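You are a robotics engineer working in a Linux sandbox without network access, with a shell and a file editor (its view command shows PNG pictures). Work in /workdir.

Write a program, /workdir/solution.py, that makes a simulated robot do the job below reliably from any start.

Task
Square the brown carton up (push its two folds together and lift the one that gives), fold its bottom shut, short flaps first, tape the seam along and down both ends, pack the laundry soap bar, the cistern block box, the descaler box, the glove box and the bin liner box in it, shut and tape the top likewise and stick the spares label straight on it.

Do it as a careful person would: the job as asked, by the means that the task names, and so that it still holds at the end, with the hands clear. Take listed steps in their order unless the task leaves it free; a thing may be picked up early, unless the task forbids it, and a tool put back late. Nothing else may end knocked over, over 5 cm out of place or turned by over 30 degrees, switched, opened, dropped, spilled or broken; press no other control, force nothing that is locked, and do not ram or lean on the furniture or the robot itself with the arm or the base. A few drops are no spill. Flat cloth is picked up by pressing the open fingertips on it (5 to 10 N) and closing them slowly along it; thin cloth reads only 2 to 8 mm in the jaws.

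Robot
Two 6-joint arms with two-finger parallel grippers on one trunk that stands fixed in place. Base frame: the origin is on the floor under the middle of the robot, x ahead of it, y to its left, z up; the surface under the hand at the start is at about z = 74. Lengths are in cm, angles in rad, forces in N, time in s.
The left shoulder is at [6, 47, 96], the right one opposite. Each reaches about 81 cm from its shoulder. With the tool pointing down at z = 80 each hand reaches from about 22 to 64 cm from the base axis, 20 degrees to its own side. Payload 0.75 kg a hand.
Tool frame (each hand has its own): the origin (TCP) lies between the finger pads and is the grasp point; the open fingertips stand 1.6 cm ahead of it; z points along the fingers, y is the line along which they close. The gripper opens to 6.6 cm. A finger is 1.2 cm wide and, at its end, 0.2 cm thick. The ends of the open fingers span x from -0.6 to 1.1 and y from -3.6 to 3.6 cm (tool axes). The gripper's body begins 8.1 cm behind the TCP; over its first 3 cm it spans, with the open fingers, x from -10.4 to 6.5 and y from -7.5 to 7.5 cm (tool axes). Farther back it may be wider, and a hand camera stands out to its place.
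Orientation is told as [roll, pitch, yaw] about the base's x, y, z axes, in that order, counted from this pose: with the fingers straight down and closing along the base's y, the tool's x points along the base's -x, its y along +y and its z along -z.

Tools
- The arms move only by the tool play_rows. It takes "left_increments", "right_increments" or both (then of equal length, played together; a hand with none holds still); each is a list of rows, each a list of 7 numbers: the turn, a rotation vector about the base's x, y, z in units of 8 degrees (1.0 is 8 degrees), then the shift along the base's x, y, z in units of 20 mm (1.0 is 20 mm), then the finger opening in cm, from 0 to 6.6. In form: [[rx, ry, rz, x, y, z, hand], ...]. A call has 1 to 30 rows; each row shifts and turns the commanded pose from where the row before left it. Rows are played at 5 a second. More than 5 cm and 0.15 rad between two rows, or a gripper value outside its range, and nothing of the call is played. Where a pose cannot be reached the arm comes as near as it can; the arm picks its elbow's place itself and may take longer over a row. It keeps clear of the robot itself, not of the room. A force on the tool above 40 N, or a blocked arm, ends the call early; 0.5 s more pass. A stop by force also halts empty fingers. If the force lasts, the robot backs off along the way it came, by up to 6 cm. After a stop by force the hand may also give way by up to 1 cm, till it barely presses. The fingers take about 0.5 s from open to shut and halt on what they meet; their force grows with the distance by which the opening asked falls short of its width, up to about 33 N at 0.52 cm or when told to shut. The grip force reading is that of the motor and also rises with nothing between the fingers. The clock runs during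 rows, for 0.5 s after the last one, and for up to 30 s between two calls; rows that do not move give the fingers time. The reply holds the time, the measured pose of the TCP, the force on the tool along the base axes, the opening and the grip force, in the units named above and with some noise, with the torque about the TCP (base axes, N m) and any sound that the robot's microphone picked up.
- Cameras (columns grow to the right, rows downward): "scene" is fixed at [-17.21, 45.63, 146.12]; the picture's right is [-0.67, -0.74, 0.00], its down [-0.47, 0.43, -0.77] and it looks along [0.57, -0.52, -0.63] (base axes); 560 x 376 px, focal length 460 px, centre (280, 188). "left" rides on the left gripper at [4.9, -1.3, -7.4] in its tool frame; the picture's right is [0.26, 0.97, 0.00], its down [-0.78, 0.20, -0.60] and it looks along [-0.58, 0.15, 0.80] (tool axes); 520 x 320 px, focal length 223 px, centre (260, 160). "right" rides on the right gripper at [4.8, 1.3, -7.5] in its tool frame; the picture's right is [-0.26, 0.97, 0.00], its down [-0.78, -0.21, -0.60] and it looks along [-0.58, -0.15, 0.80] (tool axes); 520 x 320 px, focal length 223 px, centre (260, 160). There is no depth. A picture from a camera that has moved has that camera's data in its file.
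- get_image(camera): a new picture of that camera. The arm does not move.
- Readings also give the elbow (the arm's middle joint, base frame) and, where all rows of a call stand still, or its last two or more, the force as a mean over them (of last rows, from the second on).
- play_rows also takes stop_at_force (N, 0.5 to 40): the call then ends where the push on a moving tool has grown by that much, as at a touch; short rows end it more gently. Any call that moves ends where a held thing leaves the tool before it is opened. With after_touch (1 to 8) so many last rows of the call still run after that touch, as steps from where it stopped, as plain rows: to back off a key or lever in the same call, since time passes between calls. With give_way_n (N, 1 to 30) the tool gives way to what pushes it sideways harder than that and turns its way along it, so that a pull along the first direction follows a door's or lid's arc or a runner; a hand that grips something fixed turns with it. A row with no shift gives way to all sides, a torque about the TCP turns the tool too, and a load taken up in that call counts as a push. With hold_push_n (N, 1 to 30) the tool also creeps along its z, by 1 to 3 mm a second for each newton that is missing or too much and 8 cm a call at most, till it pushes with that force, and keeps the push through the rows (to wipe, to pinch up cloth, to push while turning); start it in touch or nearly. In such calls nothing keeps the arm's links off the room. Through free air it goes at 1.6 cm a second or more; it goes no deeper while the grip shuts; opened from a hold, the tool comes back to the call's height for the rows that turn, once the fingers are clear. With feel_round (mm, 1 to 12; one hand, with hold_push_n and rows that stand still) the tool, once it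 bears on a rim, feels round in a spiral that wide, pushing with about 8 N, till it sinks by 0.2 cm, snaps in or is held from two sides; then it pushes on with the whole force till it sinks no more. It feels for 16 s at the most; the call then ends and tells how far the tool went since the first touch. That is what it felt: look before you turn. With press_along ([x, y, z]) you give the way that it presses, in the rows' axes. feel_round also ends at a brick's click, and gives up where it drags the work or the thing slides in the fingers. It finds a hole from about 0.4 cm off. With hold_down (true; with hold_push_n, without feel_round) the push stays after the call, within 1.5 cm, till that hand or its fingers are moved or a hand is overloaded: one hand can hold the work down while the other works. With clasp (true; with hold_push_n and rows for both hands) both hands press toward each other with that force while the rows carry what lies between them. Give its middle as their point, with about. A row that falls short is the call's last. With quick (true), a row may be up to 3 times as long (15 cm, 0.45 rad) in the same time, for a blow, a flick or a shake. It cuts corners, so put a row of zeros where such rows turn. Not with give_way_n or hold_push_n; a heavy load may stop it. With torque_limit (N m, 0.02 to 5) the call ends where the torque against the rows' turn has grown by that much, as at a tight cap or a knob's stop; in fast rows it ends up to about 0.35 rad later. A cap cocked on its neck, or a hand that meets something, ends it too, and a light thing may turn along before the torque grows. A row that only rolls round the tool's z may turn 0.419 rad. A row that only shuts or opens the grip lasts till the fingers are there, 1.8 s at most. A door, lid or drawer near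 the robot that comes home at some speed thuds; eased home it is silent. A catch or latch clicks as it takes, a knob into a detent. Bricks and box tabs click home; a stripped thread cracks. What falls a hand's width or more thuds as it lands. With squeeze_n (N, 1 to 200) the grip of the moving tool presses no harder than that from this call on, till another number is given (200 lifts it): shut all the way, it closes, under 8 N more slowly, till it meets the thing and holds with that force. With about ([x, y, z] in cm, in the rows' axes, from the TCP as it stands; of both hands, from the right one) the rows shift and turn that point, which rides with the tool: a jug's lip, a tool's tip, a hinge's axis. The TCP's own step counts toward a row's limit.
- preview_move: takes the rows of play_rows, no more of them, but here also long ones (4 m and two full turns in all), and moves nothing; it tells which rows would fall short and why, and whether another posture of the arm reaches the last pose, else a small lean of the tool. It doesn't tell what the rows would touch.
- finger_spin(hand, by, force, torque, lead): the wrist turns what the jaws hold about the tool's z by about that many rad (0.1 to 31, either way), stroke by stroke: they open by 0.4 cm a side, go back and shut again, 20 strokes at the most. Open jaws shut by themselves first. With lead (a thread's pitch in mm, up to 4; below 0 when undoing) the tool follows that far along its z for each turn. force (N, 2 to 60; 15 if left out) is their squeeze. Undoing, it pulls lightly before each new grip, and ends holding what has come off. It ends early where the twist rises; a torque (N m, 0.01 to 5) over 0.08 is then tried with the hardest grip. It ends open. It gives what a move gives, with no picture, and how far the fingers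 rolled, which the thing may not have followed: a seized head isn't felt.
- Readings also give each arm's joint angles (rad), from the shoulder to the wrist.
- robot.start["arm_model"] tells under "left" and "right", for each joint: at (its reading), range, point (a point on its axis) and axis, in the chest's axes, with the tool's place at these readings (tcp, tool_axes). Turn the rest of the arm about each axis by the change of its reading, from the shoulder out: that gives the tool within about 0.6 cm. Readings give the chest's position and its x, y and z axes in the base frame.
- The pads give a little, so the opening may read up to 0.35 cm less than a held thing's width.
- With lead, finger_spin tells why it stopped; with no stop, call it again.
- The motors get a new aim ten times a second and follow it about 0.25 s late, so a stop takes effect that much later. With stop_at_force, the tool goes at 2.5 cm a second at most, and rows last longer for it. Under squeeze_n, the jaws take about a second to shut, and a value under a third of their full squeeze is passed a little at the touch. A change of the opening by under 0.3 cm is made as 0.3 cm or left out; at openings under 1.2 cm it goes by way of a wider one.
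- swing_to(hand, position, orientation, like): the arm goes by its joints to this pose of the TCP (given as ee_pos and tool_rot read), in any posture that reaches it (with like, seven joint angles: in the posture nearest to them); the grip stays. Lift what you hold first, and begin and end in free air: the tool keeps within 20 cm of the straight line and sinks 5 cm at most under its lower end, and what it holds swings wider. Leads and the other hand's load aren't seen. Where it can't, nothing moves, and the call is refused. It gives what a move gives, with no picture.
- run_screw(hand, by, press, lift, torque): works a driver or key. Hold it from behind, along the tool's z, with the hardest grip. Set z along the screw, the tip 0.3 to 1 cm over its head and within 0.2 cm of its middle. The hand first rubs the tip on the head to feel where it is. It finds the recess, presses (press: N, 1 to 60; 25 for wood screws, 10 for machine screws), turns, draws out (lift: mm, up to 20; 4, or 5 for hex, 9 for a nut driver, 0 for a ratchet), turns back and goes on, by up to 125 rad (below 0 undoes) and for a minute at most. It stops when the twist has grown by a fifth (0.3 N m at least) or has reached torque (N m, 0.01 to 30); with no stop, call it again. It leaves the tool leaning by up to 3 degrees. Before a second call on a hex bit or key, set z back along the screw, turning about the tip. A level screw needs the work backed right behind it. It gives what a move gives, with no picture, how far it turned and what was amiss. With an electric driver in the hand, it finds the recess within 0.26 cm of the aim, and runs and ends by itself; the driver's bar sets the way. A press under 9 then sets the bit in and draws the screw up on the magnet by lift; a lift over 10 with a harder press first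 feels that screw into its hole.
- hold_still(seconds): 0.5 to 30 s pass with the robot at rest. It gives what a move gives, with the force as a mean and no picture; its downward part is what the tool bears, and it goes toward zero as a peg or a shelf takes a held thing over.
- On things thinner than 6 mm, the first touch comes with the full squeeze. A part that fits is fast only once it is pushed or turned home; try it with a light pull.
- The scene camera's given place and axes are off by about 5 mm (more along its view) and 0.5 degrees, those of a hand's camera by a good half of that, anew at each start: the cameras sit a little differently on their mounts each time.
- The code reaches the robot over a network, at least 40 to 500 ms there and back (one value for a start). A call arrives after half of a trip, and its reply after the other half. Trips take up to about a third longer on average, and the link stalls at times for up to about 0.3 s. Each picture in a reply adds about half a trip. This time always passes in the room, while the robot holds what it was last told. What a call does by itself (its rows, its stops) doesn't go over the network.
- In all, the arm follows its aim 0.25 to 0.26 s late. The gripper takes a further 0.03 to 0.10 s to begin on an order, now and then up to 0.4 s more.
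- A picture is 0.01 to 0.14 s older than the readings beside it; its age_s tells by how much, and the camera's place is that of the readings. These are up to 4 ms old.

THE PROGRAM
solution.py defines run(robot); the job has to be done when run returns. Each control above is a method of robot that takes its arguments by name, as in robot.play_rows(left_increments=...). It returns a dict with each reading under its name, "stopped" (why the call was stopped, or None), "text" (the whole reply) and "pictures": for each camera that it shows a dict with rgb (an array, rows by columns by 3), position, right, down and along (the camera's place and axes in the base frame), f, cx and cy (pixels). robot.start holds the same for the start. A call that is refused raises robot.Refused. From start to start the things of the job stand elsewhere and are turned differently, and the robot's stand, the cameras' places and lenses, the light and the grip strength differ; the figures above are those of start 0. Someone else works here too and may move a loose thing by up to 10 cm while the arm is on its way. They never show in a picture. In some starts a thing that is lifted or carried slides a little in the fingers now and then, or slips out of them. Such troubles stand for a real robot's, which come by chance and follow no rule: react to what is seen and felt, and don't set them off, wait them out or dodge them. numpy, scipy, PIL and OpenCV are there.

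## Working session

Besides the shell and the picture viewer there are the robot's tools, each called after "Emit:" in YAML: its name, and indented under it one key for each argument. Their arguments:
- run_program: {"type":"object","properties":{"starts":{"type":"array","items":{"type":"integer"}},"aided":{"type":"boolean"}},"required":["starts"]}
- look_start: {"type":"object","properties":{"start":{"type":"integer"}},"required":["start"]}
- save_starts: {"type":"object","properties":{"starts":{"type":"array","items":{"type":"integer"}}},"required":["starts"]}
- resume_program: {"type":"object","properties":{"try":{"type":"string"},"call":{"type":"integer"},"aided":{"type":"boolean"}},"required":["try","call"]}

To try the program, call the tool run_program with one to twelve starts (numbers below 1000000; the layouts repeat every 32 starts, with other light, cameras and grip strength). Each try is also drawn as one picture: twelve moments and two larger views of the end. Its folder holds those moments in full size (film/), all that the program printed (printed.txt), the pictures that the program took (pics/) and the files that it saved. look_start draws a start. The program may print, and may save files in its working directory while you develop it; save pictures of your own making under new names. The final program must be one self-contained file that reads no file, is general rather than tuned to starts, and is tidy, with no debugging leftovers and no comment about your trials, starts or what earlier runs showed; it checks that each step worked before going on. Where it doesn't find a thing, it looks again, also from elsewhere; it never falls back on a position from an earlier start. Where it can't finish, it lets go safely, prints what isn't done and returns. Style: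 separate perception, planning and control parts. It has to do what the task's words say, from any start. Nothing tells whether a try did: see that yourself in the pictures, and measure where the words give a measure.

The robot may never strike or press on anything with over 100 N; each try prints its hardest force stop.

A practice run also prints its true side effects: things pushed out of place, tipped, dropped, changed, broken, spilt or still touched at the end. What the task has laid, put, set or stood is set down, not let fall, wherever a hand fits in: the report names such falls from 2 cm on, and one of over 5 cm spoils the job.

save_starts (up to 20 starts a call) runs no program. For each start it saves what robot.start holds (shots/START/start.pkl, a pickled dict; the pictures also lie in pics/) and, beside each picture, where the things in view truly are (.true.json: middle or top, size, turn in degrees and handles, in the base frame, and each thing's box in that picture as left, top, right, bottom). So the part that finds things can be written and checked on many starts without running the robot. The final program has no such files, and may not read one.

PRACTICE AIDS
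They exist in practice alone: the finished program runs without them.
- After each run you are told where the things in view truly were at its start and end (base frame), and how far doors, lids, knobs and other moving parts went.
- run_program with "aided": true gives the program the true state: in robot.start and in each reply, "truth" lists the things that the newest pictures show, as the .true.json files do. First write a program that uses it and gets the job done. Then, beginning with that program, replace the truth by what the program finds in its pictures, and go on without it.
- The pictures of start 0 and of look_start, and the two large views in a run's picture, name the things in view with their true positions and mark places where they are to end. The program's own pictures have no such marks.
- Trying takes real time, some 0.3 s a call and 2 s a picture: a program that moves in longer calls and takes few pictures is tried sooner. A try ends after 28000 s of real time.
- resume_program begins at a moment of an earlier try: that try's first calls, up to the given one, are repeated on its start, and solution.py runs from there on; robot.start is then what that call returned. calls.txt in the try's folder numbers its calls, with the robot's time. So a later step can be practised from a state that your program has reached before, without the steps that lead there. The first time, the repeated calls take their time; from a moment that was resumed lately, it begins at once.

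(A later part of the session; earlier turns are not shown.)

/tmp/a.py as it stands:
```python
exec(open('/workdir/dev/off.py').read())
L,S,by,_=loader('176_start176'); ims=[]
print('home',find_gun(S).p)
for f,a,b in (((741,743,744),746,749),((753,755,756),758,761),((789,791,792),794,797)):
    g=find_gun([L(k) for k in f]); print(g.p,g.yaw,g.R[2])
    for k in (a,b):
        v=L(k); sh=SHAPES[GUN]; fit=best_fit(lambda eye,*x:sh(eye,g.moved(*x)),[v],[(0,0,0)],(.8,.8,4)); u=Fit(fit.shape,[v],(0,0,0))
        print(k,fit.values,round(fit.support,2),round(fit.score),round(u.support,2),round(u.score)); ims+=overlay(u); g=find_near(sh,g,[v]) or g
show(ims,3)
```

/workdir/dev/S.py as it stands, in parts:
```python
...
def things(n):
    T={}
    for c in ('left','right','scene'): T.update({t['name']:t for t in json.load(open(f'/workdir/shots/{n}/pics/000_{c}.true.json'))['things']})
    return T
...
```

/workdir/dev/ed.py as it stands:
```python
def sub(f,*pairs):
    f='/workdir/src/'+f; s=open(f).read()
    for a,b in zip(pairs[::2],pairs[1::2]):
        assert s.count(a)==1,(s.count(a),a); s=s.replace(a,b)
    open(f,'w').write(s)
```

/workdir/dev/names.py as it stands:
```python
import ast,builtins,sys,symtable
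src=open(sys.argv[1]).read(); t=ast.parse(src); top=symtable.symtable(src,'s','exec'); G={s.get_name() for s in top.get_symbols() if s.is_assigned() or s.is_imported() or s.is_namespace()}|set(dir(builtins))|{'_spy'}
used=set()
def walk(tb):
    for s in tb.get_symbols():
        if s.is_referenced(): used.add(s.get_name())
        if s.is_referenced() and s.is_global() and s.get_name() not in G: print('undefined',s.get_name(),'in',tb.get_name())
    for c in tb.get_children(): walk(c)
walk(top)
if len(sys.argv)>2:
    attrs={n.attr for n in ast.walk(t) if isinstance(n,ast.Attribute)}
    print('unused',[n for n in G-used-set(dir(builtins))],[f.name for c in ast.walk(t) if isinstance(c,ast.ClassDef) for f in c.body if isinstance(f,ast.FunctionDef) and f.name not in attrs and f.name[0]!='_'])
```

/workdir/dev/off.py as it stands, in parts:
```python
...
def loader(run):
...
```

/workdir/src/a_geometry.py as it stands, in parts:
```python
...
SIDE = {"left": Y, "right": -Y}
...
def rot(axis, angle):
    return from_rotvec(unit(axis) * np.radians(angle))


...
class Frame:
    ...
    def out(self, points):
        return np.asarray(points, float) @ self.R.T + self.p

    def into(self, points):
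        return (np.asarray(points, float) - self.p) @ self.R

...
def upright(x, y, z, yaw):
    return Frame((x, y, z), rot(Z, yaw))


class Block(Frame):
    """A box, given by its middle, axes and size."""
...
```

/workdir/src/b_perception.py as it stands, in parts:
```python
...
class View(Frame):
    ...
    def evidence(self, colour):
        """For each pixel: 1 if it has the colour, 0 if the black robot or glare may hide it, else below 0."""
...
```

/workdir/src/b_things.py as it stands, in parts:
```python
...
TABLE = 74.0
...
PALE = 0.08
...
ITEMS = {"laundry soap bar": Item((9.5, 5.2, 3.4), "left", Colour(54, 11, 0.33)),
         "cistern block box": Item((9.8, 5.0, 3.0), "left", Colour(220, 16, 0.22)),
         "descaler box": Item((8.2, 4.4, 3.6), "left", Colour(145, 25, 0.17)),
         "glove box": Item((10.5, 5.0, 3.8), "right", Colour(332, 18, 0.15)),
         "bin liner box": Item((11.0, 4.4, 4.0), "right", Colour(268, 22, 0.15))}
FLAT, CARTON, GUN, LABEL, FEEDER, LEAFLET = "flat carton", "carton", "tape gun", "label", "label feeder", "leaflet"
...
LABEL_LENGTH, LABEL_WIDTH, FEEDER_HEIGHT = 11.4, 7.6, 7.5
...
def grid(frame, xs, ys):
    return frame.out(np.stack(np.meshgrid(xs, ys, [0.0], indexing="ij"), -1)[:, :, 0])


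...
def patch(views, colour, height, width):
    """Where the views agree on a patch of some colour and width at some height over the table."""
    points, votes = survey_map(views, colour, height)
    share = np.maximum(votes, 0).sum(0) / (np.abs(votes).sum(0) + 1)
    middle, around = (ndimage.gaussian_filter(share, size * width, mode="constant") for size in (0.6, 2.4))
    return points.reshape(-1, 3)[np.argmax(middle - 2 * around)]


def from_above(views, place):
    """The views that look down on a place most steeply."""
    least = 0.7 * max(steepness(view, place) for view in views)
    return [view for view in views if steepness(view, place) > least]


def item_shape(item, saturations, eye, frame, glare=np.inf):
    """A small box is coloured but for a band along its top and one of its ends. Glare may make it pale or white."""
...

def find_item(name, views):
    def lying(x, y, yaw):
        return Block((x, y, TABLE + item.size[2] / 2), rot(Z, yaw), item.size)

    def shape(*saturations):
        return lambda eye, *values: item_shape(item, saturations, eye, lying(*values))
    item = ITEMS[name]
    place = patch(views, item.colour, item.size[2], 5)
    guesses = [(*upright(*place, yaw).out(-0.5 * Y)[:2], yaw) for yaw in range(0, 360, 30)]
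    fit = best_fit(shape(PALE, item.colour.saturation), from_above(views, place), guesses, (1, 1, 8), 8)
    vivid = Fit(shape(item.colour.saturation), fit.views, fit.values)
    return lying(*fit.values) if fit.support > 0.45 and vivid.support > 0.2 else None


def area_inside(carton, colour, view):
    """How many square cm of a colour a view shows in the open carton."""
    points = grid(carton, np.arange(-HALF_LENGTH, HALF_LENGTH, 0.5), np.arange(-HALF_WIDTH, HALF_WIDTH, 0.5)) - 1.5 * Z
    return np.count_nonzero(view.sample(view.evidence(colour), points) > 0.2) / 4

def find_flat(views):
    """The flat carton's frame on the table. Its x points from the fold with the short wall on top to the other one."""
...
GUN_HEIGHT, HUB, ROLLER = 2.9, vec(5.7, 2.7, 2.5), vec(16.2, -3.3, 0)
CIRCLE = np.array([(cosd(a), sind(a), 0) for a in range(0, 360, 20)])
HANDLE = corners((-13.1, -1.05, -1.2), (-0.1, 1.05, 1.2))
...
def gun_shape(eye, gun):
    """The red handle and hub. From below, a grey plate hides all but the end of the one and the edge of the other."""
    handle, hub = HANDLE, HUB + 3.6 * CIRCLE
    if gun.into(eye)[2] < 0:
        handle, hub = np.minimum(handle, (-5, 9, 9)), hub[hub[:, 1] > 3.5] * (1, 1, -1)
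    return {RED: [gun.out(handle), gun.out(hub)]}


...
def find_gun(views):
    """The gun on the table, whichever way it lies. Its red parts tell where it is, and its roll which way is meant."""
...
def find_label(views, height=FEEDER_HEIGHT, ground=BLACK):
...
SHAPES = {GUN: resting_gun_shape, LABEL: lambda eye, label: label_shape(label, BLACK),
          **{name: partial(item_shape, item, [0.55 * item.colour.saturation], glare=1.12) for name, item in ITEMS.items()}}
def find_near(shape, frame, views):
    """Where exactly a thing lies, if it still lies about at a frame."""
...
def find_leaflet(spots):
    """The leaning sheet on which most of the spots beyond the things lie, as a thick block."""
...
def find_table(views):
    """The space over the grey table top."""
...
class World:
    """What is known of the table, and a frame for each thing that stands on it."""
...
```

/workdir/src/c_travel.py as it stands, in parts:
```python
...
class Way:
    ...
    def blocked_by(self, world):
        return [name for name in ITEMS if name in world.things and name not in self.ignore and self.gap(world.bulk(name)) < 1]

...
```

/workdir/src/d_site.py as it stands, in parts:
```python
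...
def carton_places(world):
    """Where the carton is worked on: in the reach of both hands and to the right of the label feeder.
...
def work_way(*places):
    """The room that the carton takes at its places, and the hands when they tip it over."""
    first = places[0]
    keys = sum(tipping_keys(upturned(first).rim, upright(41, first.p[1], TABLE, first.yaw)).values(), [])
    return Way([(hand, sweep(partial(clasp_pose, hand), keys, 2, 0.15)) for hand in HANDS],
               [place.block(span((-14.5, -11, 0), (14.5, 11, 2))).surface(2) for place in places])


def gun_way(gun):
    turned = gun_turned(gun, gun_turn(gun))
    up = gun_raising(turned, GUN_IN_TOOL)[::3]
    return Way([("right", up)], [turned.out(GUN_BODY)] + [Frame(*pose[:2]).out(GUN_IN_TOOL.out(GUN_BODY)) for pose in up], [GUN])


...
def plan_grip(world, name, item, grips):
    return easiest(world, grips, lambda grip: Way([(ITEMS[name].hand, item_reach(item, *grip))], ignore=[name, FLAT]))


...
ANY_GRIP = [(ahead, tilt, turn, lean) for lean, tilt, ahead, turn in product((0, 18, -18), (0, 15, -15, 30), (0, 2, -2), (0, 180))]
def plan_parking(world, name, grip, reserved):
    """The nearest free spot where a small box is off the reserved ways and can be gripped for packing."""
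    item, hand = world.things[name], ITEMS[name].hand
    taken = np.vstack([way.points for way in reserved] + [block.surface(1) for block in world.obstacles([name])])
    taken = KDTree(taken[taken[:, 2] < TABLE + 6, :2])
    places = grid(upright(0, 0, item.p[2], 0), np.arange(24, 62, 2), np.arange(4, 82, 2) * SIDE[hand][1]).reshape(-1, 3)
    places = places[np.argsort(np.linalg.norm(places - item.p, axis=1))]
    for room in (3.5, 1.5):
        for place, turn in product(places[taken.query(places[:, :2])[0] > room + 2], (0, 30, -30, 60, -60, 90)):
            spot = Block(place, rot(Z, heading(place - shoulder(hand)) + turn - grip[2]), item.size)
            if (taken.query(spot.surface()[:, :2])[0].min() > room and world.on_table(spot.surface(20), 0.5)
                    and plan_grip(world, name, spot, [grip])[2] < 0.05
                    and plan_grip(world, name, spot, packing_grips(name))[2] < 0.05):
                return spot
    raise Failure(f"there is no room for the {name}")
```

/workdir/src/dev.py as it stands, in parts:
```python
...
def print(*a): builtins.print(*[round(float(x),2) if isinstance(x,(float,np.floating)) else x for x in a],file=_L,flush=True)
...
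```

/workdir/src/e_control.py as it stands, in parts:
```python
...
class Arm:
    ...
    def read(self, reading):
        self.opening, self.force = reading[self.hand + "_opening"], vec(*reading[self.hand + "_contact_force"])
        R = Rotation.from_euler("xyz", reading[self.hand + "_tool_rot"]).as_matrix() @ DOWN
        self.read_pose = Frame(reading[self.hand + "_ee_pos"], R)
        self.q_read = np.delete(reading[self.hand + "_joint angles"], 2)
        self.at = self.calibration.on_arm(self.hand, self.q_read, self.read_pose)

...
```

View /workdir/v/a.png

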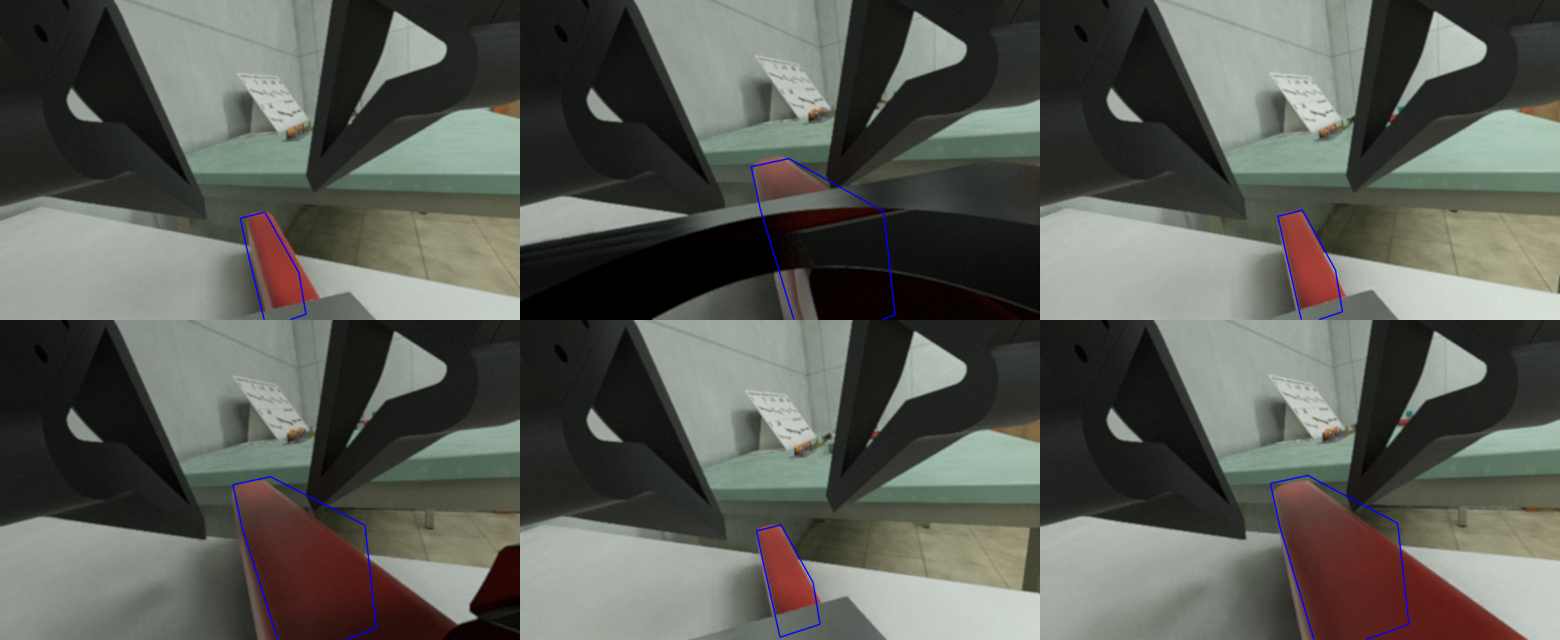

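View /workdir/v/b.png

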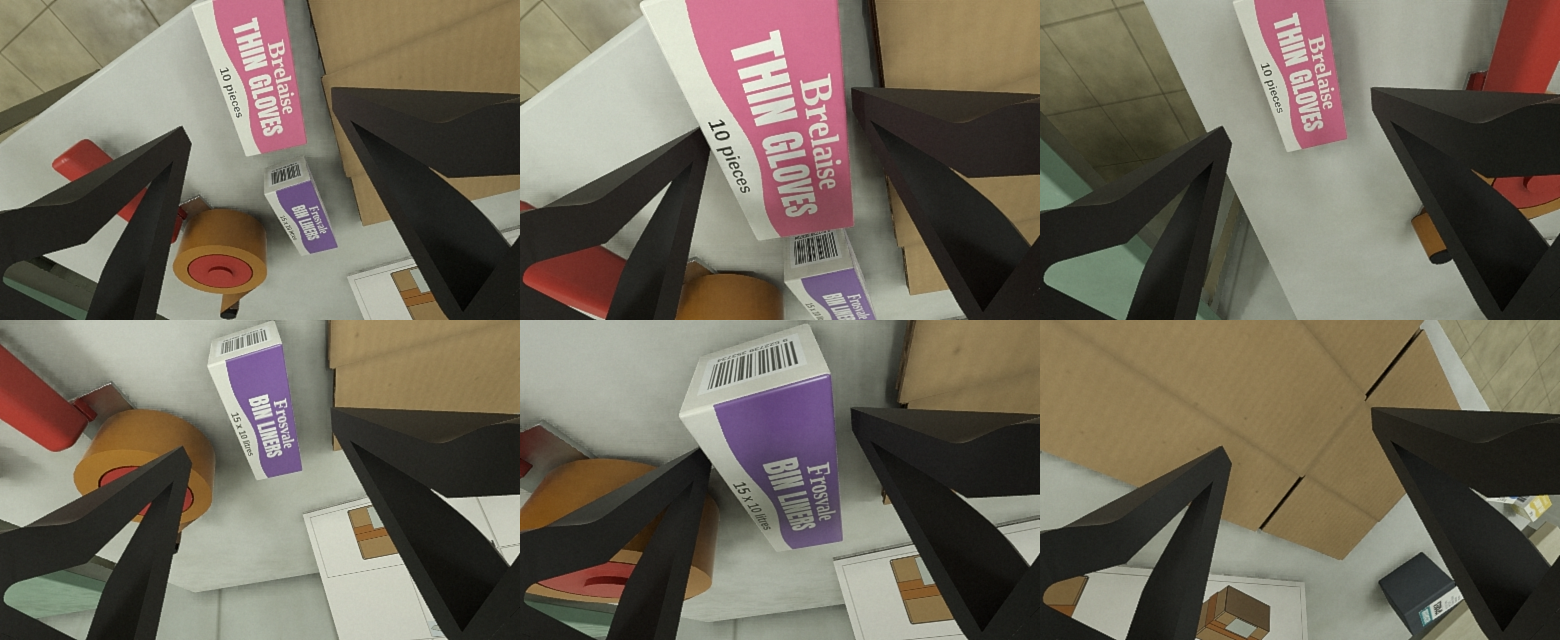

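```bash
cd /workdir; export OMP_NUM_THREADS=1; PYTHONPATH=dev python3 - <<'E'
from ed import sub
sub('b_things.py','''def find_item(name, views):
    def lying(x, y, yaw):
        return Block((x, y, TABLE + item.size[2] / 2), rot(Z, yaw), item.size)

    def shape(*saturations):
        return lambda eye, *values: item_shape(item, saturations, eye, lying(*values))
    item = ITEMS[name]
    place = patch(views, item.colour, item.size[2], 5)
    guesses = [(*upright(*place, yaw).out(-0.5 * Y)[:2], yaw) for yaw in range(0, 360, 30)]
    fit = best_fit(shape(PALE, item.colour.saturation), from_above(views, place), guesses, (1, 1, 8), 8)
''','''def find_item(name, views):
    """A small box on the table or, where that fits clearly better, on top of another thing."""
    def lying(x, y, yaw, rise=0.0):
        return Block((x, y, TABLE + rise + item.size[2] / 2), rot(Z, yaw), item.size)

    def shape(*saturations):
        return lambda eye, *values: item_shape(item, saturations, eye, lying(*values))

    def fitted(place, keep, *rise):
        guesses = [(*upright(*place, yaw).out(-0.5 * Y)[:2], yaw, *rise) for yaw in range(0, 360, 30)]
        return best_fit(shape(PALE, item.colour.saturation), steep, guesses, (1, 1, 8, 1)[:len(guesses[0])], keep)
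    item = ITEMS[name]
    low, high = (patch(views, item.colour, item.size[2] + rise, 5) for rise in (0, 5))
    steep = from_above(views, low)
    fit, raised = fitted(low, 8), fitted(high, 2, 5)
    if 2.5 < raised.values[3] < FEEDER_HEIGHT + 1 and raised.support > 0.7 and raised.score > 1.25 * fit.score:
        fit = raised
''')
sub('d_site.py','places = grid(upright(0, 0, item.p[2], 0), np.arange(24, 62, 2), np.arange(4, 82, 2) * SIDE[hand][1]).reshape(-1, 3)',
'''level = upright(0, 0, TABLE + item.size[2] / 2, 0)
    places = grid(level, np.arange(24, 62, 2), np.arange(4, 82, 2) * SIDE[hand][1]).reshape(-1, 3)''')
E
cat > /tmp/b.py <<'E'
exec(open('/workdir/dev/off.py').read())
_bf=best_fit; LOG=[]
def best_fit(*a,**k):
    f=_bf(*a,**k); LOG.append(f); return f
def t(name,V,tag):
    t0=time.time(); b=find_item(name,V); f,r=LOG[-2:]; print(tag,name[:6],None if b is None else (b.p,round(b.yaw)),'table',round(f.support,2),'raised',round(r.values[3],1),round(r.support,2),'ratio',round(r.score/max(f.score,1),2),'t',round(time.time()-t0,1),flush=True); return b
run=sys.argv[1]; L,S,by,spots=loader(run)
for n in ITEMS: t(n,S,run+' survey')
ks=sorted(by)
if run.endswith('178'):
    for f in ((143,146,147),(154,156,157),(260,262,263),(267,269,270)): b=t('bin liner box',[L(k) for k in f],str(f))
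    w=World(); lab=find_label(S); w.things={FEEDER:lab,LABEL:lab,LEAFLET:find_leaflet(spots),GUN:find_gun(S),FLAT:find_flat(S),'bin liner box':b}; w.table=find_table(S)
    res=[gun_way(w.things[GUN]),work_way(*carton_places(w).values())]; print(res[0].blocked_by(w))
    g,way,c=plan_grip(w,'bin liner box',b,ANY_GRIP); print(g,c,plan_parking(w,'bin liner box',g,res).p)
else:
    for i,k in enumerate(ks):
        if k>70 and 'scene' in by[k] and by[ks[i-1]][-4:]==by[ks[i-2]][-4:] and 'scene' in by[ks[i-3]]:
            V=[L(j) for j in ks[i-2:i+1]]
            n=max((n for n in ITEMS if ITEMS[n].hand==V[0].name),key=lambda n:(V[0].evidence(ITEMS[n].colour)[:220,150:370]>.2).sum())
            if (V[0].evidence(ITEMS[n].colour)>.2).sum()>800: t(n,V,f'{run} {k}')
E
cat >> /tmp/a.py <<'E'
for k in (794,797): print(g.into(L(k).p))
E
time (for s in 178 170 173 179; do python3 /tmp/b.py 176_start$s > /tmp/o$s 2>&1 & done; python3 /tmp/a.py | tail -2; wait); cat /tmp/o1{78,70,73,79}; grep -n "GUN_BODY =" -B1 -A2 src/*.py; grep -n "BULK =" -A4 src/b_things.py
```

```text
[ 5.7   1.54 -8.25]
[-1.11  1.4  -3.2 ]
176_start178 survey laundr (array([45.23, 21.24, 75.7 ]), -174) table 0.89 raised 0.3 0.81 ratio 0.81 t 4.1
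176_start178 survey cister (array([36.36, 31.39, 75.5 ]), 108) table 0.89 raised 0.7 0.81 ratio 0.86 t 4.9
176_start178 survey descal (array([43.88, 43.71, 75.8 ]), 97) table 0.91 raised 0.2 0.91 ratio 1.01 t 3.2
176_start178 survey glove  (array([ 35.88, -32.47,  75.9 ]), -14) table 0.88 raised 0.4 0.88 ratio 1.01 t 3.4
176_start178 survey bin li (array([ 50.42, -35.01,  76.  ]), -5) table 0.8 raised 0.4 0.81 ratio 1.02 t 3.3
(143, 146, 147) bin li (array([ 50.98, -42.61,  81.75]), 1) table 0.55 raised 5.7 0.86 ratio 5.82 t 0.8
(154, 156, 157) bin li (array([ 51.2 , -42.67,  81.85]), 1) table 0.0 raised 5.8 0.72 ratio 17554.54 t 0.9
(260, 262, 263) bin li (array([ 51.19, -42.64,  81.82]), 1) table 0.49 raised 5.8 0.82 ratio 15.06 t 0.9
(267, 269, 270) bin li (array([ 51.17, -42.64,  81.86]), 1) table 0.5 raised 5.9 0.8 ratio 16.64 t 1.4
['bin liner box']
(0, 0, 0, 0) 0.0 [ 38. -36.  76.]
176_start170 survey laundr (array([36.69, 33.64, 75.7 ]), 66) table 0.8 raised 0.6 0.71 ratio 0.69 t 3.9
176_start170 survey cister (array([28.62, 13.22, 75.5 ]), -10) table 0.88 raised 0.0 0.88 ratio 1.0 t 2.7
176_start170 survey descal (array([24.69, 26.79, 75.8 ]), -91) table 0.92 raised -0.6 0.93 ratio 1.0 t 2.8
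176_start170 survey glove  (array([ 28. , -46.2,  75.9]), 1) table 0.84 raised 16.2 0.76 ratio 0.09 t 2.6
176_start170 survey bin li (array([ 47.15, -48.85,  76.  ]), 2) table 0.87 raised 0.0 0.87 ratio 1.0 t 2.0
176_start170 282 bin li (array([ 47.67, -73.89,  76.  ]), 177) table 0.81 raised -0.4 0.61 ratio 0.27 t 0.6
176_start170 410 laundr (array([36.81, 33.63, 75.7 ]), 66) table 0.86 raised 0.1 0.86 ratio 1.0 t 0.3
176_start170 445 cister (array([28.61, 13.24, 75.5 ]), -9) table 0.94 raised -0.4 0.79 ratio 0.7 t 0.5
176_start170 479 descal (array([24.92, 26.79, 75.8 ]), -92) table 0.83 raised 0.1 0.69 ratio 0.74 t 0.5
176_start170 530 glove  (array([ 27.68, -50.36,  75.9 ]), -9) table 0.86 raised -0.2 0.82 ratio 0.91 t 0.9
176_start170 563 bin li (array([ 47.72, -73.89,  76.  ]), 177) table 0.89 raised 0.0 0.88 ratio 1.0 t 1.1
176_start173 survey laundr (array([51.07, 20.79, 75.7 ]), -175) table 0.86 raised 0.2 0.86 ratio 1.0 t 2.6
176_start173 survey cister (array([53.53, 31.81, 75.5 ]), 4) table 0.91 raised 0.2 0.91 ratio 1.0 t 2.6
176_start173 survey descal (array([41.15, 39.42, 75.8 ]), 174) table 0.85 raised 0.0 0.85 ratio 1.0 t 2.2
176_start173 survey glove  (array([ 43.54, -32.04,  75.9 ]), -4) table 0.92 raised -0.4 0.77 ratio 0.73 t 2.7
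176_start173 survey bin li (array([ 58.82, -32.42,  76.  ]), 1) table 0.89 raised 0.1 0.88 ratio 1.0 t 2.1
176_start173 260 bin li (array([ 58.57, -64.38,  76.  ]), 12) table 0.95 raised 0.5 0.95 ratio 1.0 t 0.7
176_start173 403 laundr (array([51.07, 20.84, 75.7 ]), -176) table 0.84 raised 8.7 0.35 ratio -0.03 t 0.7
176_start173 437 cister (array([53.55, 31.79, 75.5 ]), 3) table 0.9 raised 0.2 0.9 ratio 1.0 t 0.4
176_start173 471 descal (array([41.2 , 39.48, 75.8 ]), 173) table 0.84 raised 0.2 0.74 ratio 0.74 t 0.7
176_start173 520 glove  (array([ 33.76, -39.84,  75.9 ]), 104) table 0.97 raised 0.2 0.97 ratio 1.0 t 0.6
176_start173 554 bin li (array([ 58.56, -64.2 ,  76.  ]), 12) table 0.93 raised 0.2 0.93 ratio 1.01 t 0.8
176_start179 survey laundr (array([35.02,  5.32, 75.7 ]), -3) table 0.92 raised 0.6 0.85 ratio 0.3 t 1.4
176_start179 survey cister (array([34.91, 13.81, 75.5 ]), 3) table 0.91 raised -0.1 0.91 ratio 1.0 t 2.8
176_start179 survey descal (array([41.05, 29.02, 75.8 ]), 66) table 0.91 raised -0.1 0.91 ratio 1.0 t 2.6
176_start179 survey glove  (array([ 34.87, -47.94,  75.9 ]), 1) table 0.87 raised 0.1 0.88 ratio 1.0 t 1.6
176_start179 survey bin li (array([ 49.87, -48.04,  76.  ]), -2) table 0.87 raised -0.4 0.88 ratio 1.01 t 1.1
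176_start179 284 bin li (array([ 49.71, -71.95,  76.  ]), -179) table 0.89 raised -0.9 0.88 ratio 0.94 t 0.4
176_start179 416 laundr (array([29.86, 26.05, 75.7 ]), -71) table 0.87 raised -0.2 0.88 ratio 1.0 t 0.5
176_start179 450 cister (array([34.92, 13.82, 75.5 ]), 3) table 0.95 raised -0.1 0.95 ratio 1.0 t 0.4
176_start179 484 descal (array([41.03, 28.99, 75.8 ]), 66) table 0.88 raised -0.2 0.88 ratio 1.0 t 0.5
176_start179 521 glove  (array([ 34.88, -47.95,  75.9 ]), 1) table 0.91 raised -0.1 0.92 ratio 1.0 t 0.3
176_start179 554 bin li (array([ 49.81, -72.09,  76.  ]), -180) table 0.91 raised -0.2 0.92 ratio 1.0 t 0.3
176_start179 738 laundr None table 0.0 raised -445.9 0.0 ratio 0.0 t 0.1
src/d_plan.py-288-NOSE, GUN_WEIGHT = vec(17.2, -3.3, -2.9), 3.5
src/d_plan.py:289:GUN_BODY = np.vstack([block.surface() for block in World.BULK[GUN]])
src/d_plan.py-290-GUN_GRASP = Pose(vec(-1.7, 0, -0.5), tool_axes(rot(Y, -15) @ -Z, X), 0.0)
src/d_plan.py-291-GUN_IN_TOOL = Frame(*GUN_GRASP[:2]).inverse
324:    BULK = {GUN: [span((-13.3, -1.1, -1.2), (0, 1.1, 1.2)), span((0, -2.7, -2.9), (11.1, 8.1, 2.9)),
325-                  span((11, -4.5, -2.9), (17.4, 0, 2.9))],
326-            FEEDER: [span((-3.4, -6, -FEEDER_HEIGHT), (8.4, 6, 0))],
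327-            LABEL: [span((-LABEL_LENGTH / 2, -LABEL_WIDTH / 2, -0.3), (0, LABEL_WIDTH / 2, 0.1))],
328-            FLAT: [span(FLAT_SIZE * (-0.5, -0.5, 0), FLAT_SIZE * (0.5, 0.5, 1.3))]}
real	0m50.309s
user	1m32.185s
sys	0m3.919s
```

```bash
cd /workdir; export OMP_NUM_THREADS=1; PYTHONPATH=dev python3 - <<'E'
from ed import sub
sub('b_things.py','raised.support > 0.7 and','raised.support > 0.6 and',
'''    """The red handle and hub. From below, a grey plate hides all but the end of the one and the edge of the other."""
    handle, hub = HANDLE, HUB + 3.6 * CIRCLE
    if gun.into(eye)[2] < 0:
        handle, hub = np.minimum(handle, (-5, 9, 9)), hub[hub[:, 1] > 3.5] * (1, 1, -1)
''','''    """The red handle and hub. From below, a grey plate hides most of the hub and, unless the eye is close, of the handle."""
    handle, hub = HANDLE, HUB + 3.6 * CIRCLE
    if gun.into(eye)[2] < 0:
        hub = hub[hub[:, 1] > 3.5] * (1, 1, -1)
        if np.linalg.norm(eye - gun.p) > 7:
            handle = np.minimum(handle, (-5, 9, 9))
''')
E
cat >> /tmp/a.py <<'E'
for f,a,b in (((741,743,744),746,749),((753,755,756),758,761),((765,767,768),770,773),((777,779,780),782,785),((789,791,792),794,797)):
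    g=find_near(SHAPES[GUN],find_gun([L(k) for k in f]),[L(a)]); print(b, g is not None and find_near(SHAPES[GUN],g,[L(b)]) is not None)
E
python3 /tmp/a.py; cat src/[a-f]*_*.py > solution.py; python3 dev/names.py solution.py; diff keep/176.py solution.py | grep -c '^[<>]'
```

```text
home [ 53.   -63.22  76.9 ]
[ 44.64 -78.84  76.7 ] 129.15270672979221 [ 0.07  0.   -1.  ]
746 [-0.5  -0.04  0.48] 0.95 3573 0.92 3072
749 [-0.22 -2.07  5.29] 0.77 2350 0.7 2068
[ 44.25 -78.9   76.7 ] 127.71161467565308 [ 0.07  0.   -1.  ]
758 [ 0.36 -0.71  1.06] 0.97 3279 0.85 2922
761 [ 0.72  0.42 -2.09] 0.99 18872 0.81 15323
[ 43.82 -77.91  76.7 ] 126.53038167368578 [ 0.07  0.   -1.  ]
794 [ 0.58 -1.15  1.51] 0.96 2910 0.79 2428
797 [-0.14  1.24 -2.36] 0.97 19655 0.77 15190
[ 4.68  0.71 -8.32]
[-2.14  0.84 -3.27]
749 False
761 True
773 True
785 True
797 True
26
```

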